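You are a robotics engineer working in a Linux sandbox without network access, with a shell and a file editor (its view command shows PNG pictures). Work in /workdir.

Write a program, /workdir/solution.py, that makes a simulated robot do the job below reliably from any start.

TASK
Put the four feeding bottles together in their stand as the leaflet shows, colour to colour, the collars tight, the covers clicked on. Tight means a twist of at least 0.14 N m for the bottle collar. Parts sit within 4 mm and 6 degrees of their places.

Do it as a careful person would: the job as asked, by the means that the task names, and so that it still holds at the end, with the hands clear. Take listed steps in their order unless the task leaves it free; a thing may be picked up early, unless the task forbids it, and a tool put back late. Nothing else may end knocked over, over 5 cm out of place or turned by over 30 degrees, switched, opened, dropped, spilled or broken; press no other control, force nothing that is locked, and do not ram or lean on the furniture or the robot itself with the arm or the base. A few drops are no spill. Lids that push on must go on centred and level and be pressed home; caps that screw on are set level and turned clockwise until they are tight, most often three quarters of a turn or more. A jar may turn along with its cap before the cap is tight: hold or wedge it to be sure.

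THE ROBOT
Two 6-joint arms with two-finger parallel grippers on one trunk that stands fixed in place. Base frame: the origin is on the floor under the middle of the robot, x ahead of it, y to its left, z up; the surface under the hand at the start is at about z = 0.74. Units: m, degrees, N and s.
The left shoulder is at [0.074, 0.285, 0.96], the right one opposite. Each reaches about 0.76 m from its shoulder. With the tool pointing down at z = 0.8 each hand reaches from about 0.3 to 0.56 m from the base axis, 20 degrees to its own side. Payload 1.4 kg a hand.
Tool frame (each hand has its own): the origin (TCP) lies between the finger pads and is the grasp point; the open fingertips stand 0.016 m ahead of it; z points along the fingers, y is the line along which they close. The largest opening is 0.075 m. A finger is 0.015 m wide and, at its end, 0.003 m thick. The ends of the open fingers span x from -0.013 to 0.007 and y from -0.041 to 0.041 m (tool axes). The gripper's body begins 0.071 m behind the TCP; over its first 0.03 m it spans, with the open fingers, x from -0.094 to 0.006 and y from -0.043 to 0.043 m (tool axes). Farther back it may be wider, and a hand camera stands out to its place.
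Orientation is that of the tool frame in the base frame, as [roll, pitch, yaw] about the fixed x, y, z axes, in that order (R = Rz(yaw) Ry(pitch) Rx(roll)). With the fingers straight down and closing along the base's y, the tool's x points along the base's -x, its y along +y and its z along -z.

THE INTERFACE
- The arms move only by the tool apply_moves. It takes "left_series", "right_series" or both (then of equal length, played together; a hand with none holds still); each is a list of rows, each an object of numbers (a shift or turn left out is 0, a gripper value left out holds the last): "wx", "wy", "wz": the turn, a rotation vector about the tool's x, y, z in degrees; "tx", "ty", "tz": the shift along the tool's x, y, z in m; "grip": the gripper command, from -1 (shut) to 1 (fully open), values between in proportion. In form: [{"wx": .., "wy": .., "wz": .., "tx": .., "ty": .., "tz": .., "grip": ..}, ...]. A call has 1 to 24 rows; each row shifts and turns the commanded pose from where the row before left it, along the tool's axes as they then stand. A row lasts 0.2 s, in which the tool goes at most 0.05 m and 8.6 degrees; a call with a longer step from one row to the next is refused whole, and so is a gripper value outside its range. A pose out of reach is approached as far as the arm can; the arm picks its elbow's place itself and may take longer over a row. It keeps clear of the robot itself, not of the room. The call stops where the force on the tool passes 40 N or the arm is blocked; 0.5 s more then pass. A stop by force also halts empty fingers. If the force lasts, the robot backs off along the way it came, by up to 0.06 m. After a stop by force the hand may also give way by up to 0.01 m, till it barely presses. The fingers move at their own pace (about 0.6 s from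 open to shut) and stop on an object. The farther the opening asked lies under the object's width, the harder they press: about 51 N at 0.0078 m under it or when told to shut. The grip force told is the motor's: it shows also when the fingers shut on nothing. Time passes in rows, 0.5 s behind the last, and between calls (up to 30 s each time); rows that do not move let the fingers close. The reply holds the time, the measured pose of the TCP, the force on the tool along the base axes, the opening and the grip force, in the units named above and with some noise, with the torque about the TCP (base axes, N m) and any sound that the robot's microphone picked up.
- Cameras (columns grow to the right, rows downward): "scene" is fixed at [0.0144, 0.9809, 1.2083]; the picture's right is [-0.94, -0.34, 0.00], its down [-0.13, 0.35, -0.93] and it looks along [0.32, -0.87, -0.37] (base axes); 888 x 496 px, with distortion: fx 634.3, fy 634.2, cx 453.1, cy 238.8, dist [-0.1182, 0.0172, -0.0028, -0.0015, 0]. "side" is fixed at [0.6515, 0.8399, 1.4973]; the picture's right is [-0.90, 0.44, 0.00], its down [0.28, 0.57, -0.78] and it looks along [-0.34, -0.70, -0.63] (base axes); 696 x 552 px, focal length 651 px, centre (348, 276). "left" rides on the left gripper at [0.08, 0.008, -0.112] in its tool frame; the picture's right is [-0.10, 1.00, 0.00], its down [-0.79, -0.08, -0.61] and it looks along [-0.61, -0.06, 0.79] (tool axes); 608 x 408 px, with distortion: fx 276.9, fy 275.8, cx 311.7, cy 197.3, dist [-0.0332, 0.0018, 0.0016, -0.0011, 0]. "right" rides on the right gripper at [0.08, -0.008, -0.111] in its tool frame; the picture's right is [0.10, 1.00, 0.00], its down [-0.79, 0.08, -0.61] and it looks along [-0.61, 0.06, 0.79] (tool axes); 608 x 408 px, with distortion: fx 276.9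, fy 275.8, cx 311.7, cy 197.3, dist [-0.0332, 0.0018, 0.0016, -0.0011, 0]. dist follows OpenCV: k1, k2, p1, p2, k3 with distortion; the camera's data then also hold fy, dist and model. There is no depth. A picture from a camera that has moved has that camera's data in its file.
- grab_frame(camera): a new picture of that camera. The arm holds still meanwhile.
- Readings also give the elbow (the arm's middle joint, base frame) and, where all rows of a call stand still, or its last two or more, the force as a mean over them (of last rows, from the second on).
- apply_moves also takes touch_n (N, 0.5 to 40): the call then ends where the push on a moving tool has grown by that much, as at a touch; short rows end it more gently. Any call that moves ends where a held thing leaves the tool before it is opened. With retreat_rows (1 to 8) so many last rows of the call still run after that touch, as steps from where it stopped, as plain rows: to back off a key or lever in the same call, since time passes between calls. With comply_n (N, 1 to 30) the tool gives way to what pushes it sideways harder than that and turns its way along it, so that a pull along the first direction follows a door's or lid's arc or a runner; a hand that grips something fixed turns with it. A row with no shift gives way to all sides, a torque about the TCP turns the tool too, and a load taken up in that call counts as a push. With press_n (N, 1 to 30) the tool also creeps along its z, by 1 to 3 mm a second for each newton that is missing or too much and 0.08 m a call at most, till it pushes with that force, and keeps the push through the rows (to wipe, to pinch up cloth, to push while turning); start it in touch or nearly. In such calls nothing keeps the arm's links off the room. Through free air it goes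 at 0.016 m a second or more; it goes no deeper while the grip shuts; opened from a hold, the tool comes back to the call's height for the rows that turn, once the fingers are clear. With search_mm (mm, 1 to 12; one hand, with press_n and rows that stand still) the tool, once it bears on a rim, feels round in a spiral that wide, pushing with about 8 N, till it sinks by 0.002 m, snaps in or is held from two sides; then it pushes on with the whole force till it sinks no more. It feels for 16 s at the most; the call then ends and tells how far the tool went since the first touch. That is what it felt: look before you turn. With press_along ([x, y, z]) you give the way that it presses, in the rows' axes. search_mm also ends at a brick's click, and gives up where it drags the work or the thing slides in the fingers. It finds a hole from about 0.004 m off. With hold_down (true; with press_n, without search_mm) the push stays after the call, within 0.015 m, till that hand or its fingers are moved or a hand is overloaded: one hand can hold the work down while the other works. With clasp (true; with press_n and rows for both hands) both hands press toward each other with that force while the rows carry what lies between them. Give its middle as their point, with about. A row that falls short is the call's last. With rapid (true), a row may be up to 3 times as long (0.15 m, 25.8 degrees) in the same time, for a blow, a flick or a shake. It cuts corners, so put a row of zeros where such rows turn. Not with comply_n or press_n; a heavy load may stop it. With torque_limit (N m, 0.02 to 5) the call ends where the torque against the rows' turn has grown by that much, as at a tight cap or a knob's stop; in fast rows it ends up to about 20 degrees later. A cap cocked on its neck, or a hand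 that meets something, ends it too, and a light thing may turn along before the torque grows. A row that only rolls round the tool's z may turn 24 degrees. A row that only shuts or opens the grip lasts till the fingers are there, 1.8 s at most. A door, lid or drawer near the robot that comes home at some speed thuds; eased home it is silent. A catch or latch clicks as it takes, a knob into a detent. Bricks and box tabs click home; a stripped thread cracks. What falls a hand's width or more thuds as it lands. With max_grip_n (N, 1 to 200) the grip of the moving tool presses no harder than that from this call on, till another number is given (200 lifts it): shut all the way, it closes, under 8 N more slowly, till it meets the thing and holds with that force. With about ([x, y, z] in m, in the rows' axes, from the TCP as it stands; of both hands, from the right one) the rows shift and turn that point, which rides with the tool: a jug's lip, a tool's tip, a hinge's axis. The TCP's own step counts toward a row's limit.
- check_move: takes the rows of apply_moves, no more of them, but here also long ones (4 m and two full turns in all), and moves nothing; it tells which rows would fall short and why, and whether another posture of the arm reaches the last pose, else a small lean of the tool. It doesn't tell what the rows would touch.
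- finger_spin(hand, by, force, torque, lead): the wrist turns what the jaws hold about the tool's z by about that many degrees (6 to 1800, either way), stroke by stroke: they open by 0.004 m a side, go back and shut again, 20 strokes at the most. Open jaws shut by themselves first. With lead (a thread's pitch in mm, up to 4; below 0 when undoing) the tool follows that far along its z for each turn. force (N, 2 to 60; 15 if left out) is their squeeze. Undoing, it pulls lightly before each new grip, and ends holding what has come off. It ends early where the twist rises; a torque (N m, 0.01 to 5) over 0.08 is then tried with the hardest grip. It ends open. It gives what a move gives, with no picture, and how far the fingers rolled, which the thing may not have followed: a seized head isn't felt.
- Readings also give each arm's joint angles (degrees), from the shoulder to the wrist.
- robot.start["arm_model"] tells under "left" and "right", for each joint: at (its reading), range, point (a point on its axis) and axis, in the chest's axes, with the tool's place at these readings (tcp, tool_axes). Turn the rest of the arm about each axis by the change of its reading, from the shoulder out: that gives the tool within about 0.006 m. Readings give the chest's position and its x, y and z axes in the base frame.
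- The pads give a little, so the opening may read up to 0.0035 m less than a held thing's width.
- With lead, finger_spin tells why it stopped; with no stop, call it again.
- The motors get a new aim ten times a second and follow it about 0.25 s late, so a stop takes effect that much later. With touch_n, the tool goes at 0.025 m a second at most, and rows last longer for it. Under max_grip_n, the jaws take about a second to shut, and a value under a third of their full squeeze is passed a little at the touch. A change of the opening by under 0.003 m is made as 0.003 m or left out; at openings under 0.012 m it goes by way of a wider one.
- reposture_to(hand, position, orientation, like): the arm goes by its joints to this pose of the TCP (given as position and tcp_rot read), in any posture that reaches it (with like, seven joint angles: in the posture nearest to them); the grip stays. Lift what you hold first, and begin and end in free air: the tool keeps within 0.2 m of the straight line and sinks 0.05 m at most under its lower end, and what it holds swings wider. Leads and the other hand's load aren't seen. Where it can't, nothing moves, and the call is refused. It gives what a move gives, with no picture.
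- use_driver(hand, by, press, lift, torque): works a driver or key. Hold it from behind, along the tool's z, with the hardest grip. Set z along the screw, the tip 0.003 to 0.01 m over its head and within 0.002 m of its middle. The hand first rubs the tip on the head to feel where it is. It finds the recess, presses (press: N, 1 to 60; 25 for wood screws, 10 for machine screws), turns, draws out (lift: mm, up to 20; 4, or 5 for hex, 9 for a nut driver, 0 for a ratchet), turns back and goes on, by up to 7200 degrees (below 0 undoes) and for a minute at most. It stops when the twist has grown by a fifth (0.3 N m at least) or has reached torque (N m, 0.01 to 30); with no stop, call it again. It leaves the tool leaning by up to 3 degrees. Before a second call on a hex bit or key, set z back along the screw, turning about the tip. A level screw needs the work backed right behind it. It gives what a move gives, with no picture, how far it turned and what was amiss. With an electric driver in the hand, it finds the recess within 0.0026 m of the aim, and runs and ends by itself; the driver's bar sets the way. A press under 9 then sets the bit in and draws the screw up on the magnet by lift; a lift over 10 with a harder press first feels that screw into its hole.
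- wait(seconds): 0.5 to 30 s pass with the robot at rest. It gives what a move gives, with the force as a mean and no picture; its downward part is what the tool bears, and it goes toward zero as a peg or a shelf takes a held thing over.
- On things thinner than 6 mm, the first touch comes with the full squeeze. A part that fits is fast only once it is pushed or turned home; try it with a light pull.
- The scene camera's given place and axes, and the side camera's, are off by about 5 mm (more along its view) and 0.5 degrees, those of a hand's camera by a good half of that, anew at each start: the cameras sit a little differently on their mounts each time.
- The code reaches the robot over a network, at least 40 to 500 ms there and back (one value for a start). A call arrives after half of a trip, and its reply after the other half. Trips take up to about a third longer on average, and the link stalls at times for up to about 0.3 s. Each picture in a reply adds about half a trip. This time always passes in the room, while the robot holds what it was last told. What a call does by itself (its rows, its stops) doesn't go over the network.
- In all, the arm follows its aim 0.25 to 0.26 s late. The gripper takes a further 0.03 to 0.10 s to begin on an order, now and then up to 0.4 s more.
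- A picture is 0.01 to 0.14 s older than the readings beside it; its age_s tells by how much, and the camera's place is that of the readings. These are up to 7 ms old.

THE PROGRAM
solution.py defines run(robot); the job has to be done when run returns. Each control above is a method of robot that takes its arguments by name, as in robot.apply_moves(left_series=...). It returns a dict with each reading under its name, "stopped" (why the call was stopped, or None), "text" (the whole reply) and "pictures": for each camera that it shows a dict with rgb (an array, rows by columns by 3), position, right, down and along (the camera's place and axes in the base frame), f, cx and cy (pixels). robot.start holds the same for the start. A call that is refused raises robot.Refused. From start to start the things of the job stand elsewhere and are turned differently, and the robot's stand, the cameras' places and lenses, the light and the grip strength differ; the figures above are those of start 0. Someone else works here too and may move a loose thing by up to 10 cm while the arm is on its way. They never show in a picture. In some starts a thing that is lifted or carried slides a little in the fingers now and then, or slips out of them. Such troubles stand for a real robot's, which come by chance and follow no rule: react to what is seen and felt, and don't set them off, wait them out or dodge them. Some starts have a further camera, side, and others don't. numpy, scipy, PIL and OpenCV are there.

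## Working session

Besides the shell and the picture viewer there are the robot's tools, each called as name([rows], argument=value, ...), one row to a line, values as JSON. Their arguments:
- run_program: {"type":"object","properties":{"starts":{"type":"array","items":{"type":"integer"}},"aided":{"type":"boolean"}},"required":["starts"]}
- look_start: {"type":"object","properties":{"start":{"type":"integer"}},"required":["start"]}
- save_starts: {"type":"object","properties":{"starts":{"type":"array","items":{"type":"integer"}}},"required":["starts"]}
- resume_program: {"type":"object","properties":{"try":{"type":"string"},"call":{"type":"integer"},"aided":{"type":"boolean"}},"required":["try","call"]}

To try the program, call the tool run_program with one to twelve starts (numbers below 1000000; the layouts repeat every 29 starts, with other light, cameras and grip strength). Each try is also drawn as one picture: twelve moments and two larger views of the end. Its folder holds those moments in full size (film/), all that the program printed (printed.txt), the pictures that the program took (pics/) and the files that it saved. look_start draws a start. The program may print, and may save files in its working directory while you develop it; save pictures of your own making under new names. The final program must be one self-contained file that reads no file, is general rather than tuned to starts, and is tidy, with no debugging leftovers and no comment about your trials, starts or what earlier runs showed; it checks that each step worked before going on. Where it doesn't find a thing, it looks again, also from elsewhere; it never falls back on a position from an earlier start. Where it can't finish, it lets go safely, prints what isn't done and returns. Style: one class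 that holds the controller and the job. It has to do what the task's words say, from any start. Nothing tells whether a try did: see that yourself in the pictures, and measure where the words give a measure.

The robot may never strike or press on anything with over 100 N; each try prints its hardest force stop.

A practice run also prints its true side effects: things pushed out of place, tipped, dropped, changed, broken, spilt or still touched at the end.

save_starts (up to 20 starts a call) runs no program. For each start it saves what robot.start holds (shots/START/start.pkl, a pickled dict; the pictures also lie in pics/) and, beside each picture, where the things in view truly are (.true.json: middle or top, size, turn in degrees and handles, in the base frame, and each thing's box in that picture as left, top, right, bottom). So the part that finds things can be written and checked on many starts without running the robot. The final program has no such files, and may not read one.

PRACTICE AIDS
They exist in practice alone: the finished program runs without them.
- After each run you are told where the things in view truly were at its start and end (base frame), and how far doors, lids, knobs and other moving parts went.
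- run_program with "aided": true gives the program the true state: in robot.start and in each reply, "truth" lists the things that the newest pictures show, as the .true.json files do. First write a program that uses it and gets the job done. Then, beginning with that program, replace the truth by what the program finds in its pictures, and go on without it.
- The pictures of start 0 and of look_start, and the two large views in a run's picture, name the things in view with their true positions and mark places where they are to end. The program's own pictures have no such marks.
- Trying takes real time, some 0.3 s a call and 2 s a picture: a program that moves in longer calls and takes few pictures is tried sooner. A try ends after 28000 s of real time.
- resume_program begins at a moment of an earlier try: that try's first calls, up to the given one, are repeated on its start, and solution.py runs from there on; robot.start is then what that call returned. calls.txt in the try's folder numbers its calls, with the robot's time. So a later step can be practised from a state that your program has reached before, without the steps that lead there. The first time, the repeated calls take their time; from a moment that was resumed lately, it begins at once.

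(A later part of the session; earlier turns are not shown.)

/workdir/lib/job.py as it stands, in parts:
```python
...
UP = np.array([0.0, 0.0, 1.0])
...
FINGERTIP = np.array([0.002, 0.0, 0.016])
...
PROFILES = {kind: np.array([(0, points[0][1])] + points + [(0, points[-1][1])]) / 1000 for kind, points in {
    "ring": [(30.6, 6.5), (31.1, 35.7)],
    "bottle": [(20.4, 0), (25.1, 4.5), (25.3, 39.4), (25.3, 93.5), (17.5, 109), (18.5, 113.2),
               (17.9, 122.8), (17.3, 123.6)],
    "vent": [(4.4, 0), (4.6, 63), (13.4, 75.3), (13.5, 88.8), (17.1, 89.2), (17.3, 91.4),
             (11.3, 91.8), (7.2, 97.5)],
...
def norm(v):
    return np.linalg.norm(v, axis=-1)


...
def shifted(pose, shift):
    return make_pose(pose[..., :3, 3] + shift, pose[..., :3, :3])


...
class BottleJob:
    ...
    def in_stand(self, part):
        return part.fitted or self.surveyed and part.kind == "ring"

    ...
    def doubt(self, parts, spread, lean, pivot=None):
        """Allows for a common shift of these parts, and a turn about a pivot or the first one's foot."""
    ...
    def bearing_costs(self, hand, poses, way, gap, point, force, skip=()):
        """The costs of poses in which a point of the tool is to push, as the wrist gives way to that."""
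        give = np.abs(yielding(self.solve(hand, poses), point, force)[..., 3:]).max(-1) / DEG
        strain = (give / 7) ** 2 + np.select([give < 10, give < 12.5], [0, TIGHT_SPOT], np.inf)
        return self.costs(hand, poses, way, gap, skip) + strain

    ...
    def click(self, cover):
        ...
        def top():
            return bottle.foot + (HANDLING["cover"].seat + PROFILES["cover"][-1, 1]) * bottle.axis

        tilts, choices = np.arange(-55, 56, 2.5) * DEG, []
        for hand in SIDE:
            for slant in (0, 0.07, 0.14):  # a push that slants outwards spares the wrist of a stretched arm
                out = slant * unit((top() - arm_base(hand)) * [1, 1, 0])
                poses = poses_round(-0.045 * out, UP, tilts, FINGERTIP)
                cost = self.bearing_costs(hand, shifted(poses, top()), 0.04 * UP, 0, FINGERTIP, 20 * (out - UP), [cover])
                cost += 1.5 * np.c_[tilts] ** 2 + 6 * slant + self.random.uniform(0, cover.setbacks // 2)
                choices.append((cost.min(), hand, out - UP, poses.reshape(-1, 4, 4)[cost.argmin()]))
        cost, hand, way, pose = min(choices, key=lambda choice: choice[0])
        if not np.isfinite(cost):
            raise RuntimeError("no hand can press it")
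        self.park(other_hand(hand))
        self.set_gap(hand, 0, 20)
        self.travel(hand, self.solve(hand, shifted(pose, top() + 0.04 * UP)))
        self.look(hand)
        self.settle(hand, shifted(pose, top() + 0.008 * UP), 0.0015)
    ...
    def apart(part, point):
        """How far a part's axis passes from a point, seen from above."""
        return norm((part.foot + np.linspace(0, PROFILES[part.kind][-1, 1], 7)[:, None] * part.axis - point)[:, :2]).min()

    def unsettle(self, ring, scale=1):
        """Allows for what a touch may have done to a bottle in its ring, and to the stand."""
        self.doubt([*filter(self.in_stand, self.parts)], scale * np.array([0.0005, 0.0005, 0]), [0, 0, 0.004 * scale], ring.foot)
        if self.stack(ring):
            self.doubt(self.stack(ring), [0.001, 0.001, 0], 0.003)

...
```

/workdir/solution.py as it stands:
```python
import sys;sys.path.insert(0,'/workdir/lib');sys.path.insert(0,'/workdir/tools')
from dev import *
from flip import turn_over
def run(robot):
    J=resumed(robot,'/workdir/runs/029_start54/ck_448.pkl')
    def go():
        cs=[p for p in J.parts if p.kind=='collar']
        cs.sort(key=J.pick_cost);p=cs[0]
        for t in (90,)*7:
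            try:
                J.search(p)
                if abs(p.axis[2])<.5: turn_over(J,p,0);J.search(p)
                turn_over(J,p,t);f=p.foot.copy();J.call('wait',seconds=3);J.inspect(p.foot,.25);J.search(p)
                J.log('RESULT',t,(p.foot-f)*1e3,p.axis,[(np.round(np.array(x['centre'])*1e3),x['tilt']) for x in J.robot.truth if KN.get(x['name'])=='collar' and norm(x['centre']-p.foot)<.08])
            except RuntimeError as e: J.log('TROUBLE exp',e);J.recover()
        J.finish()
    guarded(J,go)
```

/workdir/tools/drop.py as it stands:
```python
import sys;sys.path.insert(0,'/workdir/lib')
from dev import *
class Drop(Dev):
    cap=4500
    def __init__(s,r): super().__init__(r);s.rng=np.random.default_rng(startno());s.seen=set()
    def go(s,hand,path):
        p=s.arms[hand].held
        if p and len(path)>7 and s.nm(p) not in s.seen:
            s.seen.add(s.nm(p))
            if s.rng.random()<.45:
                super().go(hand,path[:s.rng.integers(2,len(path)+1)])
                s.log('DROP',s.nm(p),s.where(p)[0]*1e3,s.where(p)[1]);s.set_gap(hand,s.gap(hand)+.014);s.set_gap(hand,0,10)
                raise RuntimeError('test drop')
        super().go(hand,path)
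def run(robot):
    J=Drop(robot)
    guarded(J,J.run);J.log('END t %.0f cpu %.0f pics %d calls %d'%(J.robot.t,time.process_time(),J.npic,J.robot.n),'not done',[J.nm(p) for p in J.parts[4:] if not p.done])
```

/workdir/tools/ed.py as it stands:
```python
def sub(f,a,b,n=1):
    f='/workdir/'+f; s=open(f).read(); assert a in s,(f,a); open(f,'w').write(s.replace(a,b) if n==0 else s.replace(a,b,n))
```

```bash
cd /workdir && python3 - <<'E'
import sys;sys.path.insert(0,'tools')
from ed import sub
sub('src/i_job.py',"""                cost = self.bearing_costs(hand, shifted(poses, top()), 0.04 * UP, 0, FINGERTIP, 20 * (out - UP), [cover])
""","""                cost = self.bearing_costs(hand, shifted(poses, top()), 0.04 * UP, 0, FINGERTIP, 20 * (out - UP),
                                          [cover])
""")
sub('src/i_job.py',"""        return norm((part.foot + np.linspace(0, PROFILES[part.kind][-1, 1], 7)[:, None] * part.axis - point)[:, :2]).min()
""","""        heights = np.linspace(0, PROFILES[part.kind][-1, 1], 7)
        return norm((part.foot + np.outer(heights, part.axis) - point)[:, :2]).min()
""")
sub('src/i_job.py',"""        self.doubt([*filter(self.in_stand, self.parts)], scale * np.array([0.0005, 0.0005, 0]), [0, 0, 0.004 * scale], ring.foot)
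""","""        standing = [part for part in self.parts if self.in_stand(part)]
        self.doubt(standing, scale * np.array([0.0005, 0.0005, 0]), [0, 0, 0.004 * scale], ring.foot)
""")
E
tools/build.sh && awk 'length>120 {print FILENAME": "FNR": "length}' lib/job.py; python3 -c "
import sys;sys.path.insert(0,'lib')
import job"; cp lib/job.py solution.py; cat src/d_see.py
```

```text
def finger_corners(gap, side):
    """Corners of the cuts through one finger, in the tool frame."""
    return np.array([[x, side * (gap / 2 + y), z] for z, *span, thick in FINGER for x in span for y in (0, thick)])


def resting_height(kind, axis):
    """How high a part's foot lies over the surface that it rests on."""
    return (PROFILES[kind] @ [norm(axis[:2]), -axis[2]]).max()


class BottleJob:
    """The controller and the job."""

    def __init__(self, robot):
        self.robot, self.reply = robot, robot.start
        self.parts, self.posts, self.eyes = [], [], []
        self.surveyed, self.stand_lost, self.work_area, self.heard, self.knocks = False, False, None, "", 0
        self.boxes = {"robot": (make_pose([0, 0, 0.8], np.eye(3)), np.array([0.17, 0.44, 0.062]))}
        self.random = np.random.default_rng(0)
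        self.state = np.zeros(2 * ARM_SIZE + 6 * 4 * len(PROFILES))
        self.cov = np.diag(np.r_[ARM_SPREAD, ARM_SPREAD, 0 * self.state[2 * ARM_SIZE:]] ** 2)
        self.arms = {}
        for k, hand in enumerate(SIDE):
            index = np.arange(k * ARM_SIZE, (k + 1) * ARM_SIZE)
            tool = shifted(read_pose(self.reply, hand), arm_base(hand))
            self.arms[hand] = Record(index=index, state=self.state[index[0]:index[-1] + 1], held=None,
                                     mount=np.linalg.inv(tool) @ camera_pose(self.reply["pictures"][hand]),
                                     aim=read_pose(self.reply, hand), q=self.joints(hand), lag=np.zeros(6),
                                     looked_from=self.joints(hand), rack_hue=0)
        for kind in PROFILES:
            for colour in COLOURS:
                at = 2 * ARM_SIZE + 6 * len(self.parts)
                self.parts.append(Record(
                    kind=kind, paint={"vent": "pale blue", "teat": "yellow"}.get(kind, colour),
                    index=np.arange(at, at + 6), foot=self.state[at:at + 3], axis=self.state[at + 3:at + 6],
                    known=False, lost=True, hand=None, ring=None, fitted=False, done=False, setbacks=0,
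                    failed=[], sightings=0, match=0.0, share=0.0, filled=0.0))
        self.rings = self.parts[:4]

    # ------------------------------------------------------------ where things are

    def joints(self, hand):
        return inverse(read_pose(self.reply, hand))

    def tool(self, hand):
        return true_arm(hand, self.arms[hand].state, self.joints(hand))[1]

    def solve(self, hand, pose):
        return joints_for(hand, self.arms[hand].state, pose)

    def gap(self, hand):
        return self.reply[hand + "_finger_gap"]

    def where(self, part, tool=None):
        """A part's foot and axis in the base frame; those of a held part are kept in the tool frame."""
        if part.hand is None:
            return part.foot.copy(), part.axis.copy()
        tool = self.tool(part.hand) if tool is None else tool
        return tool[:3, :3] @ part.foot + tool[:3, 3], tool[:3, :3] @ part.axis

    def in_stand(self, part):
        return part.fitted or self.surveyed and part.kind == "ring"

    def stack(self, ring):
        """The parts that sit in a ring, from the bottle up."""
        return [part for part in self.parts if part.ring is ring and part.fitted]

    def set_part(self, part, foot, axis, spread, lean):
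        """Starts a part's estimate afresh, with these spreads of its position and of its axis."""
        part.foot[:], part.axis[:] = foot, unit(axis)
        self.cov[part.index], self.cov[:, part.index] = 0, 0
        self.doubt([part], spread, lean)

    def tie(self, part, base, height, spread, lean):
        """Starts a part's estimate afresh on the axis of another part, at a height above that one's foot."""
        link = np.eye(6) + height * np.eye(6, k=3)
        self.state[part.index] = link @ self.state[base.index]
        self.cov[part.index] = link @ self.cov[base.index]
        self.cov[:, part.index] = self.cov[:, base.index] @ link.T
        self.doubt([part], spread, lean, part.foot + HANDLING[part.kind].rim * part.axis)

    def doubt(self, parts, spread, lean, pivot=None):
        """Allows for a common shift of these parts, and a turn about a pivot or the first one's foot."""
        moves, pivot = np.zeros((6, len(self.state))), parts[0].foot if pivot is None else pivot
        lean = np.reshape(lean, (-1, 1))
        for part in parts:
            moves[:3, part.index[:3]] = np.eye(3) * spread
            moves[3:, part.index[:3]] = np.cross(np.eye(3), part.foot - pivot) * lean
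            moves[3:, part.index[3:]] = np.cross(np.eye(3), part.axis) * lean
        self.cov += moves.T @ moves

    # ------------------------------------------------------------ seeing

    def look(self, hand):
        """Takes a picture with a hand's camera and brings the estimates up to date with it."""
        view = self.open_view(hand, self.robot.grab_frame(camera=hand)["pictures"][hand])
        self.eyes.append(view.pose[:3, 3])
        self.track(view)
        self.discover(view)
        return view

    def open_view(self, hand, picture):
        arm = self.arms[hand]
        view = make_view(picture, arm.rack_hue)
        view.hand, view.q = hand, inverse(shifted(view.pose @ np.linalg.inv(arm.mount), -arm_base(hand)))
        keep = np.exp(-norm(view.q - arm.looked_from) / (30 * DEG))
        drift, arm.looked_from = arm.index[DRIFT], view.q
        self.state[drift] *= keep
        self.cov[drift] *= keep
        self.cov[:, drift] *= keep
        self.cov[drift, drift] += (1.03 - keep ** 2) * ARM_SPREAD[DRIFT] ** 2
        self.aim(view)
        nudged = self.camera(hand, arm.state + 1e-5 * np.eye(ARM_SIZE), view.q)[1] @ np.linalg.inv(view.pose)
        view.twists = np.c_[nudged[:, :3, 3], rotation_vector(nudged[:, :3, :3])].T / 1e-5
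        covered = np.zeros(view.rgb.shape[:2], np.uint8)
        body = np.array([[x, y, z] for x in (-0.094, 0.008) for y in (-0.07, 0.07) for z in (-0.09, -0.064)])
        for corners in [finger_corners(self.gap(hand), side) for side in (1, -1)] + [body]:
            pixels = project(view, carry(view.tool, corners)).astype(np.int32)
            cv2.fillConvexPoly(covered, cv2.convexHull(pixels), 1)
        margin = int(7 + 3000 * np.sqrt(np.diag(self.cov)[arm.index[MOUNT_SHIFT]].max()))
        view.covered = cv2.dilate(covered, np.ones((margin, margin))) > 0
        return view

    def camera(self, hand, state, q):
        tool = true_arm(hand, state, q)[1]
        return tool, tool @ self.arms[hand].mount @ make_pose(state[..., MOUNT_SHIFT],
                                                              rotation(state[..., MOUNT_TURN]))

    def aim(self, view):
        view.tool, view.pose = self.camera(view.hand, self.arms[view.hand].state, view.q)

    def seen_at(self, view, part):
        return self.where(part, view.tool if part.hand == view.hand else None)

    def middle(self, view, part):
        foot, axis = self.seen_at(view, part)
        return foot + axis * PROFILES[part.kind][-1, 1] / 2

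    def visible_outline(self, view, part):
        """The share of a part's outline that nothing hides, and that shows against another paint."""
        line = outline(view, part.kind, *self.seen_at(view, part))
        whole, eye = len(line.mark), view.pose[:3, 3]
        if part.hand and part.kind in SQUASH:
            across, middle = view.tool[:3, 1], self.middle(view, part)
            line.points -= SQUASH[part.kind] * np.outer((line.points - middle) @ across, across)
            line.pixels = project(view, line.points)
        line = subset(line, in_sight(view, line.pixels))
        for other in self.parts:
            if other.index is part.index or other.lost or not len(line.mark):
                continue
            towards = self.middle(view, other) - eye
            size = norm(PROFILES[other.kind] - [0, PROFILES[other.kind][-1, 1] / 2]).max()
            if norm(np.cross(unit(line.points - eye), towards)).min() > size + 0.004:
                continue
            within, beyond = (ray_hits(other.kind, *self.seen_at(view, other), eye,
                                       rays(view, line.pixels + shift * line.across)) for shift in (-2, 2.5))
            alike = other.paint == part.paint and other.kind != "bottle"
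            hidden = (within < line.distance - 0.002) | (beyond < line.distance - 0.012)
            line = subset(line, ~hidden & ~(alike & np.isfinite(beyond) & (line.mark == RIM)))
        return line, len(line.mark) / max(whole, 1)

    def sensitivity(self, view, part, points, slopes):
        """How picture measures with these slopes at points of a part change with the state."""
        rows = np.zeros((len(points), len(self.state)))
        arm, (foot, axis) = self.arms[view.hand], self.seen_at(view, part)
        rows[:, arm.index] = -np.c_[slopes, np.cross(points, slopes)] @ view.twists
        frame = np.eye(3)
        if part.hand:
            rows[:, arm.index[:MOUNT_SHIFT.start]] = 0
            frame = view.tool[:3, :3]
        rows[:, part.index] = np.c_[slopes @ frame, np.cross(np.cross(points - foot, slopes), axis) @ frame]
        return rows

    def centre_on(self, view, parts):
        """Shifts the estimates till the parts' outlines lie on their paint, as a start for the edge fit."""
        cov = self.cov.copy()

        def forecast(part):
            point = self.middle(view, part)
            rows = self.sensitivity(view, part, np.array([point, point]), pixel_slopes(view, point))
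            return project(view, point), rows, rows @ cov @ rows.T + 1.2 ** 2 * np.eye(2)

        for _ in range(3):
            matches = []
            for part in parts:
                pixel, _, spread = forecast(part)
                window = int(min(50, 3.5 * np.sqrt(np.linalg.eigvalsh(spread)[1])))
                if window > 5 and (window < 20 or part.kind not in ("vent", "teat")):
                    line = self.visible_outline(view, part)[0]
                    shift, score = best_shift(view.paint[part.paint], line, window)
                    if score > 0.45 and line.painted.sum() > 14:
                        matches.append((score, part, pixel + shift))
            for _, part, found in sorted(matches, key=lambda match: -match[0]):
                pixel, rows, spread = forecast(part)
                if (found - pixel) @ np.linalg.solve(spread, found - pixel) < 20:
                    gain = cov @ rows.T @ np.linalg.inv(spread)
                    self.state += gain @ (found - pixel)
                    cov -= gain @ rows @ cov
                    self.aim(view)
            if not matches:
                break

    def fit_edges(self, view, parts, prior, cov, reaches):
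        """An iterated Kalman update from the parts' edges. Returns the new covariance."""
        posterior = cov
        for reach in reaches:
            size = len(prior)
            normal = np.zeros((size + 1, size + 1))
            for part in parts:
                line, part.share = self.visible_outline(view, part)
                part.shown, part.match, part.support = line.painted.sum(), 0.0, 0
                if part.shown < 8:
                    continue
                # A cover's sides mirror what is round them, so its paint ends less sharply.
                blur = max(1, 0.001 * (part.kind == "cover") * view.focal[0] / line.distance.mean())
                sheen = part.kind == "collar" and not part.fitted and line.distance.mean() < 0.22
                offset, weight = find_edges(view, line, part.paint, round(reach * blur), sheen or bool(part.hand))
                offset /= blur
                close = (weight > 0) & (np.abs(offset) < max(reach - 1, 1.2))
                part.match = close[line.painted].mean()
                part.support = close.sum() - 2 * (~close & line.painted).sum()
                if part.match < 0.45:
                    continue
                weight *= np.where(line.painted, 1, 0.4) / (1 + (offset / (0.4 * reach)) ** 2)
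                weight *= min(1, 25 / weight.sum()) / 0.45 ** 2
                rows = self.sensitivity(view, part, line.points, line.slopes) / blur
                rows = np.c_[rows, offset + rows @ (self.state - prior)]
                swell = 0.25 ** 2 + (0.00015 * view.focal[0] / line.distance.mean()) ** 2
                common = weight @ rows  # a swelling of the whole outline tells nothing
                normal += (rows.T * weight) @ rows - np.outer(common, common) / (weight.sum() + 1 / swell)
            posterior = np.linalg.solve(np.eye(size) + cov @ normal[:size, :size], cov)
            self.state[:] = prior + posterior @ normal[:size, size]
            for part in self.parts:
                part.axis[:] = unit(part.axis)
            self.aim(view)
        return (posterior + posterior.T) / 2

    def paint_within(self, view, part):
        """The share of a part's picture that has its paint."""
        centre = project(view, self.middle(view, part))
        pixels = centre + (self.visible_outline(view, part)[0].pixels - centre) * np.reshape([0.1, 0.4, 0.7], (3, 1, 1))
        return sample(view.paint[part.paint], pixels).mean()

    def track(self, view):
        parts = []
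        for part in self.parts:
            part.match, part.shown, part.share, part.filled = 0.0, 0, 0.0, 0.0
            if part.known and part.hand in (None, view.hand):
                local = (self.middle(view, part) - view.pose[:3, 3]) @ view.pose[:3, :3]
                if norm(local) < 0.62 and local[2] > 0.5 * norm(local):
                    parts.append(part)
        prior = self.state.copy()
        self.centre_on(view, parts)
        self.cov = self.fit_edges(view, parts, prior, self.cov, (4, 3, 2, 2))
        for part in parts:
            if part.kind == "cover" and part.shown >= 8:  # its glossy outline may mirror other colours
                part.filled = self.paint_within(view, part)
            if part.match > 0.6 and part.share > 0.3:
                part.lost, part.sightings = False, part.sightings + 1
            elif part.match < 0.3 and part.share > 0.6 and part.shown > 25:
                part.lost |= not (part.hand or self.in_stand(part))
            if not (part.hand or part.fitted) and any(
                    other is not part and other.kind == part.kind and not other.lost and not other.hand
                    and norm(self.middle(view, other) - self.middle(view, part)) < 0.008 for other in parts):
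                part.known, part.lost = False, True  # one thing has been taken for two
        matches = [part.match for part in parts if self.in_stand(part) and part.share > 0.4 and part.shown > 25]
        if len(matches) > 1:
            self.stand_lost = np.median(matches) < (0.6 if self.stand_lost else 0.25)

    def unexplained_blobs(self, view, paint):
        """Patches of a paint over the table that belong to no known part."""
        mask = ((view.paint[paint] > 0.5) & ~view.covered).astype(np.uint8)
        for part in self.parts:
            if not part.lost and (part.paint == paint or part.kind == "bottle"):
                pixels = outline(view, part.kind, *self.seen_at(view, part)).pixels
                if len(pixels) > 2 and part.kind == "vent":
                    for pixel in pixels:
                        cv2.circle(mask, tuple(pixel.astype(int)), 3, 0, -1)
                    foot, axis = self.seen_at(view, part)
                    for radius, height in PROFILES["vent"][1:5]:
                        point = foot + height * axis
                        size = int(radius * view.focal[0] / norm(point - view.pose[:3, 3]))
                        cv2.circle(mask, tuple(project(view, point).astype(int)), size, 0, -1)
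                elif len(pixels) > 2 and part.paint == paint:
                    hull = cv2.convexHull(pixels.astype(np.int32))
                    cv2.fillConvexPoly(mask, hull, 0)
                    cv2.polylines(mask, [hull], True, 0, 5)
        _, _, stats, centres = cv2.connectedComponentsWithStats(mask)
        for (*_, width, height, area), centre in sorted(zip(stats[1:], centres[1:]),
                                                        key=lambda blob: norm(blob[1] - view.centre)):
            point = at_height(view, centre, TABLE + 0.02)
            distance = norm(point - view.pose[:3, 3])
            above = np.array([at_height(view, centre, TABLE + height) for height in (0.09, 0.14, 0.19)])
            printed = "leaflet" in self.boxes and from_box(above, *self.boxes["leaflet"]).min() < 0
            if (area * (distance / view.focal[0]) ** 2 > 0.018 ** 2 and area > 40 and distance < 0.58
                    and 0.1 < point[0] < 0.95 and abs(point[1]) < 0.9 and not printed):
                yield centre, max(width, height), mask

    def discover(self, view):
        """Searches a view for the parts whose place is not known."""
        for paint in dict.fromkeys(part.paint for part in self.parts):
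            for _ in range(3):
                missing = [part for part in self.parts if part.paint == paint and part.lost]
                if not missing or not any(self.identify(view, missing, *blob)
                                          for blob in self.unexplained_blobs(view, paint)):
                    break

    def best_fit(self, view, guesses, spreads):
        """Fits the likeliest of some guesses at a part to the picture's edges. Returns the best, if any fits."""
        saved, tried, best = self.state.copy(), [], None
        for guess in sorted(guesses, key=lambda guess: -guess.score):
            if guess.score < 0.3 or len(tried) >= 4 + len(guesses) // 60 and abs(guess.axis[2]) < 0.999:
                continue
            if any(other.kind == guess.kind and norm(other.foot - guess.foot) < 0.008
                   and angle_between(other.axis, guess.axis) < 20 * DEG for other in tried):
                continue
            tried.append(guess)
            probe = Record(**{**vars(guess.part), "kind": guess.kind})
            probe.foot[:], probe.axis[:] = guess.foot, guess.axis
            cov = np.zeros_like(self.cov)
            cov[probe.index, probe.index] = np.square(spreads(guess.axis))
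            self.fit_edges(view, [probe], self.state.copy(), cov, (4, 3, 2, 2))
            if probe.match > 0.5 and probe.support > (best.support if best else -np.inf):
                best = Record(**{**vars(probe), "foot": probe.foot.copy(), "axis": probe.axis.copy()})
            self.state[:] = saved
        return best

    def identify(self, view, missing, centre, size, mask):
        """Tries the shapes of their paint on a blob, and takes the best one if it is one of these parts."""
        image = view.paint[missing[0].paint] * cv2.dilate(mask, np.ones((3, 3)))

        def guesses(kind, axes, lift=0.0):
            """The shape with each of these axes, moved over the table to where it best covers the blob."""
            for axis in axes:
                offset = axis * PAINTED_MIDDLE[kind]
                height = TABLE + lift + (kind != "ring") * resting_height(kind, axis) + offset[2]
                middle = at_height(view, centre, height)
                for window in (min(40, size // 2 + 2), 10):
                    shift, score = best_shift(image, outline(view, kind, middle - offset, axis), window)
                    middle = at_height(view, project(view, middle) + shift, height)
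                    if score < 0.25 or norm(shift) < 4:
                        break
                yield Record(part=missing[0], kind=kind, foot=middle - offset, axis=axis, score=score)

        def resting(axis):
            return np.r_[0.01, 0.01, np.array([0.003, 0.15, 0.15, 0.05]) * (abs(axis[2]) < 0.9)]

        def propped(_):
            return np.r_[np.full(3, 0.015), np.full(3, 0.15)]

        wanted = dict.fromkeys(part.kind for part in missing if self.surveyed and part.kind != "ring")
        kinds = dict.fromkeys(part.kind for part in self.parts if part.paint == missing[0].paint)
        spreads = resting
        best = self.best_fit(view, [guess for kind in kinds for guess in guesses(
            kind, axes_at(RESTING_TILTS[kind][:None if kind in wanted else 1]))], spreads)
        if wanted and not (best and best.match > 0.85):  # it may lean on something or lie on it
            aloft = at_height(view, centre, TABLE + 0.14)
            lifts = [0.0, 0.025] + [0.125] * any(norm((ring.foot - aloft)[:2]) < 0.04 for ring in self.rings)
            other = self.best_fit(view, [guess for kind in wanted for lift in lifts
                                         for guess in guesses(kind, axes_at(range(0, 181, 15)), lift)], propped)
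            if other and (not best or other.support > best.support + 0.3 * best.shown):
                best, spreads = other, propped
        choices = [part for part in missing if best and part.kind == best.kind]
        if not choices or best.match < 0.72 or best.share < 0.6 or best.support < 12:
            return False
        part = min(choices, key=lambda choice: norm(choice.foot - best.foot))
        part.known, part.lost, part.sightings = True, False, -2 if spreads is propped else -self.surveyed
        self.set_part(part, best.foot, best.axis, [0.05, 0.05, spreads(best.axis)[2] + 0.0001],
                      spreads(best.axis)[:2:-1])
        self.cov = self.fit_edges(view, [part], self.state.copy(), self.cov, (2, 2))
        return True

    def find_in_fingers(self, view, part, swing):
        """Searches a view for a held part that may have slid, or swung by so many degrees, and takes a better fit."""
        guesses, down = [], unit(-view.tool[2, :3] * [1, 0, 1])
        for rot in turn(1, np.arange(-swing, swing + 1, 8) * DEG):
            for slide in np.arange(-0.006, 0.025, 0.003):
                guess = Record(part=part, kind=part.kind, index=part.index, hand=part.hand, paint=part.paint,
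                               foot=PINCH + rot @ (part.foot - PINCH) + slide * down, axis=rot @ part.axis)
                guess.score = best_shift(view.paint[part.paint], self.visible_outline(view, guess)[0], 2)[1]
                guesses.append(guess)
        lean = 0.07 if swing else 0.015
        best = self.best_fit(view, guesses, lambda _: [0.002, 0.001, 0.002, lean, 0.01, lean])
        if best and best.match > max(part.match + 0.15, 0.5 + swing / 150) and best.share > 0.6 * part.share:
            self.set_part(part, best.foot, best.axis, [0.0015, 0.001, 0.0015], [0.01, lean / 2, 0.01])
            self.cov = self.fit_edges(view, [part], self.state.copy(), self.cov, (2, 2))
```

```bash
cd /workdir && cp tools/drop.py solution.py
```

```text
(no output)
```

run_program(starts=[95,43,44,46,48,56], aided=true)

```text
start 95: the program ran to its end; ended at 1315 s after 638 calls; force stops 0; side effects: feed yellow bottle on the floor; picture: runs/034_start95/film.png
truly, at the start (base frame, m): bottle stand middle [0.516, 0.044, 0.758], turned -91.0 degrees; feeding bottle middle [0.502, 0.504, 0.802], turned 113.0 degrees; vent tube middle [0.411, 0.199, 0.755], turned -26.0 degrees; latex teat middle [0.434, -0.3, 0.76], turned 120.0 degrees; feeding bottle middle [0.415, 0.42, 0.802], turned 43.0 degrees; vent tube middle [0.619, 0.158, 0.751], turned 91.0 degrees; latex teat middle [0.72, -0.053, 0.76], turned -128.0 degrees; feeding bottle middle [0.655, 0.349, 0.802], turned 130.0 degrees; vent tube middle [0.329, 0.146, 0.755], turned -65.0 degrees; latex teat middle [0.412, -0.096, 0.76], turned 46.0 degrees; feeding bottle middle [0.478, 0.309, 0.802], turned -86.0 degrees; vent tube middle [0.628, 0.25, 0.751], turned 20.0 degrees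; latex teat middle [0.369, -0.013, 0.76], turned 101.0 degrees; bottle collar middle [0.685, -0.166, 0.75], turned 60.0 degrees; teat cover middle [0.544, -0.387, 0.765], turned -67.0 degrees; bottle collar middle [0.678, 0.034, 0.75], turned -41.0 degrees
truly, at the end (base frame, m): bottle stand middle [0.516, 0.044, 0.758], turned -91.0 degrees; feeding bottle middle [0.524, 0.179, 0.81], turned 84.0 degrees; vent tube middle [0.524, 0.18, 0.831], turned 163.0 degrees; latex teat middle [0.434, -0.3, 0.76], turned 120.0 degrees; feeding bottle middle [0.52, 0.089, 0.81], turned -36.0 degrees; vent tube middle [0.586, 0.469, 0.751], turned 156.0 degrees; latex teat middle [0.521, 0.089, 0.894], turned 146.0 degrees; feeding bottle middle [0.694, 1.284, 0.025], turned -158.0 degrees; vent tube middle [0.52, 0.089, 0.831], turned 62.0 degrees; latex teat middle [0.412, -0.096, 0.76], turned 46.0 degrees; feeding bottle middle [0.608, 0.136, 0.768], turned -77.0 degrees; vent tube middle [0.531, 0.334, 0.751], turned 79.0 degrees; latex teat middle [0.359, 0.219, 0.759], turned -110.0 degrees; bottle collar middle [0.686, -0.168, 0.75], turned 61.0 degrees; teat cover middle [0.544, -0.387, 0.765], turned -67.0 degrees; bottle collar middle [0.699, 0.017, 0.75], turned -65.0 degrees
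The bottle for the pink ring: the fingers have missed it.
The bottle for the green ring: test drop.
The bottle for the green ring: no hand can get it to its place.
The bottle for the green ring: no hand can get it to its place.
The bottle for the yellow ring: test drop.
The bottle for the yellow ring: it, or the stand, is nowhere to be seen.
The bottle for the green ring: no hand can get it to its place.
The bottle for the green ring: no hand can get it to its place.
The bottle for the green ring: no hand can get it to its place.
The bottle for the green ring: no hand can get it to its place.
The bottle for the green ring: no hand can get it to its place.
The bottle for the green ring: no hand can get it to its place.
The vent for the pink ring: test drop.
The teat for the pink ring: test drop.
The teat for the pink ring: no hand can get it to its place.
The teat for the pink ring: no hand can get it to its place.
The teat for the blue ring: test drop.
The teat for the pink ring: no hand can get it to its place.
The teat for the pink ring: no hand can get it to its place.
The teat for the pink ring: no hand can get it to its place.
The teat for the pink ring: no hand can get it to its place.
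The teat for the pink ring: no hand can get it to its place.
The teat for the pink ring: no hand can get it to its place.
The collar for the blue ring: no hand can get it to its place.
The collar for the blue ring: no hand can get it to its place.
The collar for the blue ring: no hand can get it to its place.
The collar for the blue ring: no hand can get it to its place.
The collar for the blue ring: no hand can get it to its place.
The collar for the blue ring: no hand can get it to its place.
The collar for the blue ring: no hand can get it to its place.
The collar for the blue ring: no hand can get it to its place.
The collar for the blue ring: no hand can get it to its place.
Not done: a yellow bottle, a green bottle, a pale blue vent, a pale blue vent, a yellow teat, a yellow teat, a yellow teat, a pink collar, a blue collar, a yellow collar, a green collar, a pink cover, a blue cover, a yellow cover, a green cover.

start 43: the program ran to its end; ended at 1716 s after 998 calls; force stops 0; side effects: none; picture: runs/034_start43/film.png
truly, at the start (base frame, m): bottle stand middle [0.417, 0.117, 0.758], turned -79.0 degrees; feeding bottle middle [0.472, 0.639, 0.802], turned -106.0 degrees; vent tube middle [0.213, 0.439, 0.75], turned 113.0 degrees; latex teat middle [0.258, -0.093, 0.76], turned -103.0 degrees; feeding bottle middle [0.527, 0.541, 0.802], turned -160.0 degrees; vent tube middle [0.251, 0.511, 0.751], turned -174.0 degrees; latex teat middle [0.279, -0.168, 0.76], turned 49.0 degrees; feeding bottle middle [0.567, 0.341, 0.802], turned -140.0 degrees; vent tube middle [0.391, 0.403, 0.751], turned -59.0 degrees; latex teat middle [0.296, 0.099, 0.76], turned -83.0 degrees; feeding bottle middle [0.392, 0.492, 0.802],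 turned 55.0 degrees; vent tube middle [0.572, 0.247, 0.751], turned 10.0 degrees; latex teat middle [0.306, -0.251, 0.76], turned 180.0 degrees; bottle collar middle [0.381, -0.198, 0.75], turned -99.0 degrees; teat cover middle [0.566, -0.118, 0.765], turned -120.0 degrees; bottle collar middle [0.225, 0.008, 0.75], turned -12.0 degrees
truly, at the end (base frame, m): bottle stand middle [0.419, 0.118, 0.758], turned -79.0 degrees; feeding bottle middle [0.397, 0.252, 0.81], turned 101.0 degrees; vent tube middle [0.414, 0.161, 0.831], turned -148.0 degrees; latex teat middle [0.414, 0.161, 0.894], turned 150.0 degrees; feeding bottle middle [0.414, 0.162, 0.81], turned 3.0 degrees; vent tube middle [0.398, 0.252, 0.831], turned -30.0 degrees; latex teat middle [0.279, -0.168, 0.76], turned 49.0 degrees; feeding bottle middle [0.612, 0.11, 0.765], turned 118.0 degrees; vent tube middle [0.396, 0.397, 0.751], turned -59.0 degrees; latex teat middle [0.398, 0.252, 0.894], turned -176.0 degrees; feeding bottle middle [0.449, -0.015, 0.81], turned -94.0 degrees; vent tube middle [0.449, -0.014, 0.831], turned -129.0 degrees; latex teat middle [0.449, -0.014, 0.894], turned -156.0 degrees; bottle collar middle [0.397, 0.252, 0.87], turned 170.0 degrees; teat cover middle [0.397, 0.252, 0.896], turned 122.0 degrees; bottle collar middle [0.414, 0.162, 0.87], turned 37.0 degrees
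The bottle for the yellow ring: test drop.
The bottle for the yellow ring: no hand can get it to its place.
The bottle for the yellow ring: no hand can get it to its place.
The bottle for the yellow ring: no hand can get it to its place.
The bottle for the yellow ring: no hand can get it to its place.
The bottle for the yellow ring: no hand can get it to its place.
The bottle for the yellow ring: no hand can get it to its place.
The bottle for the yellow ring: no hand can get it to its place.
The bottle for the yellow ring: no hand can get it to its place.
The vent for the pink ring: test drop.
The vent for the blue ring: test drop.
The collar for the pink ring: test drop.
The collar for the green ring: test drop.
The collar for the blue ring: test drop.
The cover for the pink ring: test drop.
The cover for the pink ring: it is not where it was.
Not done: a yellow bottle, a pale blue vent, a yellow teat, a yellow collar, a yellow cover.

start 44: the program ran to its end; ended at 2168 s after 1194 calls; force stops 0; side effects: none; picture: runs/034_start44/film.png
truly, at the start (base frame, m): bottle stand middle [0.418, 0.112, 0.758], turned -94.0 degrees; feeding bottle middle [0.577, 0.454, 0.802], turned -44.0 degrees; vent tube middle [0.22, 0.113, 0.751], turned -165.0 degrees; latex teat middle [0.214, 0.019, 0.76], turned 72.0 degrees; feeding bottle middle [0.511, 0.359, 0.802], turned -16.0 degrees; vent tube middle [0.316, 0.063, 0.751], turned 103.0 degrees; latex teat middle [0.605, 0.074, 0.76], turned -147.0 degrees; feeding bottle middle [0.283, 0.423, 0.802], turned -171.0 degrees; vent tube middle [0.214, 0.328, 0.754], turned 107.0 degrees; latex teat middle [0.257, -0.175, 0.76], turned 43.0 degrees; feeding bottle middle [0.412, 0.38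, 0.802], turned 144.0 degrees; vent tube middle [0.533, 0.161, 0.751], turned 68.0 degrees; latex teat middle [0.524, -0.271, 0.76], turned -98.0 degrees; bottle collar middle [0.31, -0.006, 0.75], turned 134.0 degrees; teat cover middle [0.605, -0.002, 0.765], turned -45.0 degrees; bottle collar middle [0.291, -0.255, 0.75], turned 159.0 degrees
truly, at the end (base frame, m): bottle stand middle [0.418, 0.112, 0.758], turned -94.0 degrees; feeding bottle middle [0.43, 0.245, 0.81], turned -124.0 degrees; vent tube middle [0.418, 0.067, 0.831], turned 32.0 degrees; latex teat middle [0.425, 0.158, 0.894], turned -127.0 degrees; feeding bottle middle [0.424, 0.157, 0.81], turned -125.0 degrees; vent tube middle [0.43, 0.245, 0.831], turned 52.0 degrees; latex teat middle [0.429, 0.245, 0.894], turned 123.0 degrees; feeding bottle middle [0.418, 0.067, 0.81], turned -158.0 degrees; vent tube middle [0.413, -0.022, 0.831], turned 121.0 degrees; latex teat middle [0.418, 0.067, 0.894], turned -36.0 degrees; feeding bottle middle [0.413, -0.023, 0.81], turned -17.0 degrees; vent tube middle [0.425, 0.158, 0.831], turned 57.0 degrees; latex teat middle [0.453, -0.112, 0.751], turned 147.0 degrees; bottle collar middle [0.43, 0.245, 0.87], turned 135.0 degrees; teat cover middle [0.43, 0.245, 0.896], turned 84.0 degrees; bottle collar middle [0.424, 0.157, 0.87], turned -51.0 degrees
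The bottle for the pink ring: test drop.
The bottle for the pink ring: test drop.
The bottle for the green ring: test drop.
The left hand is not free yet: the left hand does not get to its place.
The left hand is not free yet: the left hand does not get to its place.
The left hand is not free yet: the left hand does not get to its place.
The bottle for the yellow ring: test drop.
The vent for the pink ring: test drop.
The teat for the green ring: test drop.
The teat for the green ring: no hand can get it to its place.
The teat for the green ring: no hand can get it to its place.
The teat for the green ring: no hand can get it to its place.
The teat for the green ring: no hand can get it to its place.
The teat for the green ring: no hand can get it to its place.
The teat for the green ring: no hand can get it to its place.
The teat for the green ring: no hand can get it to its place.
The teat for the green ring: no hand can get it to its place.
The collar for the pink ring: test drop.
The cover for the yellow ring: test drop.
The cover for the yellow ring: no hand can get it to its place.
The cover for the yellow ring: no hand can get it to its place.
The cover for the pink ring: test drop.
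The cover for the blue ring: test drop.
The cover for the yellow ring: no hand can get it to its place.
The cover for the yellow ring: no hand can get it to its place.
The cover for the yellow ring: no hand can get it to its place.
The cover for the yellow ring: no hand can get it to its place.
The cover for the yellow ring: no hand can get it to its place.
The cover for the yellow ring: no hand can get it to its place.
Not done: a yellow teat, a green collar, a yellow cover, a green cover.

start 46: the program ran to its end; ended at 2117 s after 1328 calls; force stops 0; side effects: none; picture: runs/034_start46/film.png
truly, at the start (base frame, m): bottle stand middle [0.476, 0.0, 0.758], turned -90.0 degrees; feeding bottle middle [0.482, 0.314, 0.802], turned -25.0 degrees; vent tube middle [0.412, 0.376, 0.751], turned 163.0 degrees; latex teat middle [0.356, -0.284, 0.76], turned 45.0 degrees; feeding bottle middle [0.564, 0.104, 0.802], turned 179.0 degrees; vent tube middle [0.615, 0.006, 0.751], turned -73.0 degrees; latex teat middle [0.533, -0.362, 0.76], turned -179.0 degrees; feeding bottle middle [0.638, 0.171, 0.802], turned -22.0 degrees; vent tube middle [0.576, 0.236, 0.751], turned -136.0 degrees; latex teat middle [0.274, -0.275, 0.76], turned -98.0 degrees; feeding bottle middle [0.368, 0.279, 0.802], turned 69.0 degrees; vent tube middle [0.382, 0.049, 0.755], turned -97.0 degrees; latex teat middle [0.358, -0.104, 0.76], turned 149.0 degrees; bottle collar middle [0.378, -0.472, 0.75], turned 98.0 degrees; teat cover middle [0.628, -0.5, 0.765], turned 18.0 degrees; bottle collar middle [0.62, -0.252, 0.75], turned 2.0 degrees
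truly, at the end (base frame, m): bottle stand middle [0.478, -0.001, 0.758], turned -90.0 degrees; feeding bottle middle [0.481, 0.134, 0.81], turned 80.0 degrees; vent tube middle [0.481, 0.135, 0.831], turned 23.0 degrees; latex teat middle [0.484, -0.045, 0.894], turned 93.0 degrees; feeding bottle middle [0.481, 0.045, 0.81], turned 83.0 degrees; vent tube middle [0.483, -0.136, 0.831], turned 30.0 degrees; latex teat middle [0.483, -0.136, 0.894], turned 48.0 degrees; feeding bottle middle [0.483, -0.045, 0.81], turned 106.0 degrees; vent tube middle [0.481, 0.045, 0.831], turned 52.0 degrees; latex teat middle [0.48, 0.045, 0.894], turned -133.0 degrees; feeding bottle middle [0.482, -0.136, 0.81], turned -70.0 degrees; vent tube middle [0.484, -0.045, 0.831], turned 92.0 degrees; latex teat middle [0.481, 0.135, 0.894], turned 5.0 degrees; bottle collar middle [0.481, 0.134, 0.87], turned 113.0 degrees; teat cover middle [0.481, 0.134, 0.896], turned 92.0 degrees; bottle collar middle [0.481, 0.045, 0.87], turned 39.0 degrees
The bottle for the blue ring: the right arm was stopped: stopped in row 2 (right hand): the held thing left the tool; the commanded pose is now the measured one.
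The bottle for the yellow ring: test drop.
The bottle for the yellow ring: it is not where it was.
The bottle for the yellow ring: the bottle does not sit in its place.
The vent for the pink ring: test drop.
The collar for the green ring: test drop.
The collar for the blue ring: test drop.
The cover for the pink ring: test drop.
The cover for the yellow ring: test drop.
The cover for the blue ring: test drop.
The cover for the blue ring: it, or the stand, is nowhere to be seen.
The cover for the green ring: test drop.
The cover for the green ring: it is not where it was.
The cover for the blue ring: no hand can get it to its place.
The cover for the blue ring: no hand can get it to its place.
The cover for the blue ring: no hand can get it to its place.
The cover for the blue ring: no hand can get it to its place.
Not done: a blue cover.

start 48: the program ran to its end; ended at 2536 s after 1116 calls; force stops 0; side effects: none; picture: runs/034_start48/film.png
truly, at the start (base frame, m): bottle stand middle [0.429, 0.101, 0.758], turned -86.0 degrees; feeding bottle middle [0.701, 0.324, 0.802], turned -140.0 degrees; vent tube middle [0.475, 0.571, 0.751], turned 9.0 degrees; latex teat middle [0.333, 0.229, 0.76], turned -79.0 degrees; feeding bottle middle [0.563, 0.166, 0.802], turned -47.0 degrees; vent tube middle [0.26, 0.405, 0.751], turned 151.0 degrees; latex teat middle [0.282, -0.007, 0.76], turned -49.0 degrees; feeding bottle middle [0.386, 0.59, 0.802], turned 175.0 degrees; vent tube middle [0.53, 0.262, 0.751], turned 8.0 degrees; latex teat middle [0.325, -0.283, 0.76], turned 46.0 degrees; feeding bottle middle [0.499, 0.408, 0.802], turned -118.0 degrees; vent tube middle [0.345, 0.162, 0.751], turned 37.0 degrees; latex teat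 middle [0.444, -0.282, 0.76], turned 38.0 degrees; bottle collar middle [0.525, -0.46, 0.75], turned 10.0 degrees; teat cover middle [0.585, 0.083, 0.765], turned -82.0 degrees; bottle collar middle [0.587, -0.081, 0.75], turned 179.0 degrees
truly, at the end (base frame, m): bottle stand middle [0.429, 0.101, 0.758], turned -86.0 degrees; feeding bottle middle [0.425, 0.237, 0.81], turned -44.0 degrees; vent tube middle [0.424, 0.237, 0.831], turned 123.0 degrees; latex teat middle [0.376, 0.174, 0.755], turned 105.0 degrees; feeding bottle middle [0.43, 0.147, 0.81], turned 171.0 degrees; vent tube middle [0.429, 0.146, 0.831], turned -52.0 degrees; latex teat middle [0.429, 0.146, 0.894], turned -48.0 degrees; feeding bottle middle [0.436, 0.056, 0.81], turned -146.0 degrees; vent tube middle [0.436, 0.055, 0.831], turned -168.0 degrees; latex teat middle [0.44, -0.034, 0.894], turned -2.0 degrees; feeding bottle middle [0.441, -0.034, 0.81], turned 125.0 degrees; vent tube middle [0.44, -0.034, 0.831], turned 129.0 degrees; latex teat middle [0.436, 0.056, 0.894], turned -74.0 degrees; bottle collar middle [0.525, -0.46, 0.75], turned 10.0 degrees; teat cover middle [0.585, 0.083, 0.765], turned -82.0 degrees; bottle collar middle [0.43, 0.147, 0.87], turned -68.0 degrees
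The bottle for the pink ring: test drop.
The teat for the blue ring: test drop.
The teat for the yellow ring: test drop.
The teat for the pink ring: test drop.
The teat for the pink ring: no hand can get it to its place.
The teat for the pink ring: no hand can get it to its place.
The teat for the pink ring: no hand can get it to its place.
The teat for the pink ring: no hand can get it to its place.
The teat for the pink ring: no hand can get it to its place.
The teat for the pink ring: no hand can get it to its place.
The teat for the pink ring: no hand can get it to its place.
The teat for the pink ring: no hand can get it to its place.
The collar for the green ring: test drop.
The collar for the green ring: the left hand does not get to its place.
The cover for the blue ring: test drop.
The cover for the yellow ring: test drop.
The cover for the yellow ring: no hand can get it to its place.
The cover for the yellow ring: no hand can get it to its place.
The cover for the yellow ring: no hand can get it to its place.
The cover for the yellow ring: no hand can get it to its place.
The cover for the yellow ring: no hand can get it to its place.
The cover for the yellow ring: no hand can get it to its place.
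The cover for the yellow ring: no hand can get it to its place.
The cover for the yellow ring: no hand can get it to its place.
Not done: a yellow teat, a pink collar, a pink cover, a yellow cover.

start 56: the program ran to its end; ended at 2680 s after 1266 calls; force stops 0; side effects: none; picture: runs/034_start56/film.png
truly, at the start (base frame, m): bottle stand middle [0.429, 0.05, 0.758], turned -89.0 degrees; feeding bottle middle [0.592, 0.158, 0.802], turned -168.0 degrees; vent tube middle [0.265, 0.247, 0.755], turned 81.0 degrees; latex teat middle [0.338, 0.169, 0.76], turned -38.0 degrees; feeding bottle middle [0.574, 0.43, 0.802], turned 154.0 degrees; vent tube middle [0.34, 0.449, 0.751], turned 47.0 degrees; latex teat middle [0.231, -0.122, 0.76], turned 6.0 degrees; feeding bottle middle [0.438, 0.306, 0.802], turned -137.0 degrees; vent tube middle [0.331, -0.039, 0.751], turned 18.0 degrees; latex teat middle [0.552, -0.047, 0.76], turned -71.0 degrees; feeding bottle middle [0.256, 0.44, 0.802], turned 30.0 degrees; vent tube middle [0.541, 0.072, 0.751], turned -26.0 degrees; latex teat middle [0.285, 0.024, 0.76], turned 133.0 degrees; bottle collar middle [0.398, -0.335, 0.75], turned -120.0 degrees; teat cover middle [0.502, -0.458, 0.765], turned -172.0 degrees; bottle collar middle [0.29, -0.214, 0.75], turned -22.0 degrees
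truly, at the end (base frame, m): bottle stand middle [0.429, 0.05, 0.758], turned -89.0 degrees; feeding bottle middle [0.431, 0.185, 0.81], turned 79.0 degrees; vent tube middle [0.431, 0.095, 0.831], turned 66.0 degrees; latex teat middle [0.432, 0.186, 0.894], turned 3.0 degrees; feeding bottle middle [0.431, 0.095, 0.81], turned 61.0 degrees; vent tube middle [0.432, 0.186, 0.831], turned 1.0 degrees; latex teat middle [0.231, -0.122, 0.76], turned 6.0 degrees; feeding bottle middle [0.434, 0.005, 0.81], turned 151.0 degrees; vent tube middle [0.436, -0.086, 0.831], turned 68.0 degrees; latex teat middle [0.552, -0.047, 0.76], turned -71.0 degrees; feeding bottle middle [0.436, -0.086, 0.81], turned 6.0 degrees; vent tube middle [0.531, 0.359, 0.751], turned 34.0 degrees; latex teat middle [0.285, 0.024, 0.76], turned 133.0 degrees; bottle collar middle [0.431, 0.185, 0.87], turned 58.0 degrees; teat cover middle [0.431, 0.185, 0.896], turned -119.0 degrees; bottle collar middle [0.29, -0.214, 0.75], turned -22.0 degrees
The bottle for the blue ring: test drop.
The vent for the green ring: test drop.
The vent for the green ring: it, or the stand, is nowhere to be seen.
The vent for the blue ring: test drop.
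The vent for the yellow ring: it, or the stand, is nowhere to be seen.
The vent for the blue ring: the left arm has not arrived.
The left hand is not free yet: the left arm has not arrived.
The vent for the blue ring: the left arm has not arrived.
The left hand is not free yet: the left arm has not arrived.
The vent for the blue ring: the left arm has not arrived.
The left hand is not free yet: the left arm has not arrived.
The vent for the blue ring: it does not show in the fingers.
The vent for the blue ring: the left arm has not arrived.
The left hand is not free yet: the left arm has not arrived.
The vent for the blue ring: the left arm has not arrived.
The left hand is not free yet: the left arm has not arrived.
The vent for the blue ring: the left arm has not arrived.
The left hand is not free yet: the left arm has not arrived.
The teat for the pink ring: test drop.
The collar for the pink ring: test drop.
Not done: a pale blue vent, a pale blue vent, a pale blue vent, a yellow teat, a yellow teat, a yellow teat, a blue collar, a yellow collar, a green collar, a blue cover, a yellow cover, a green cover.
```

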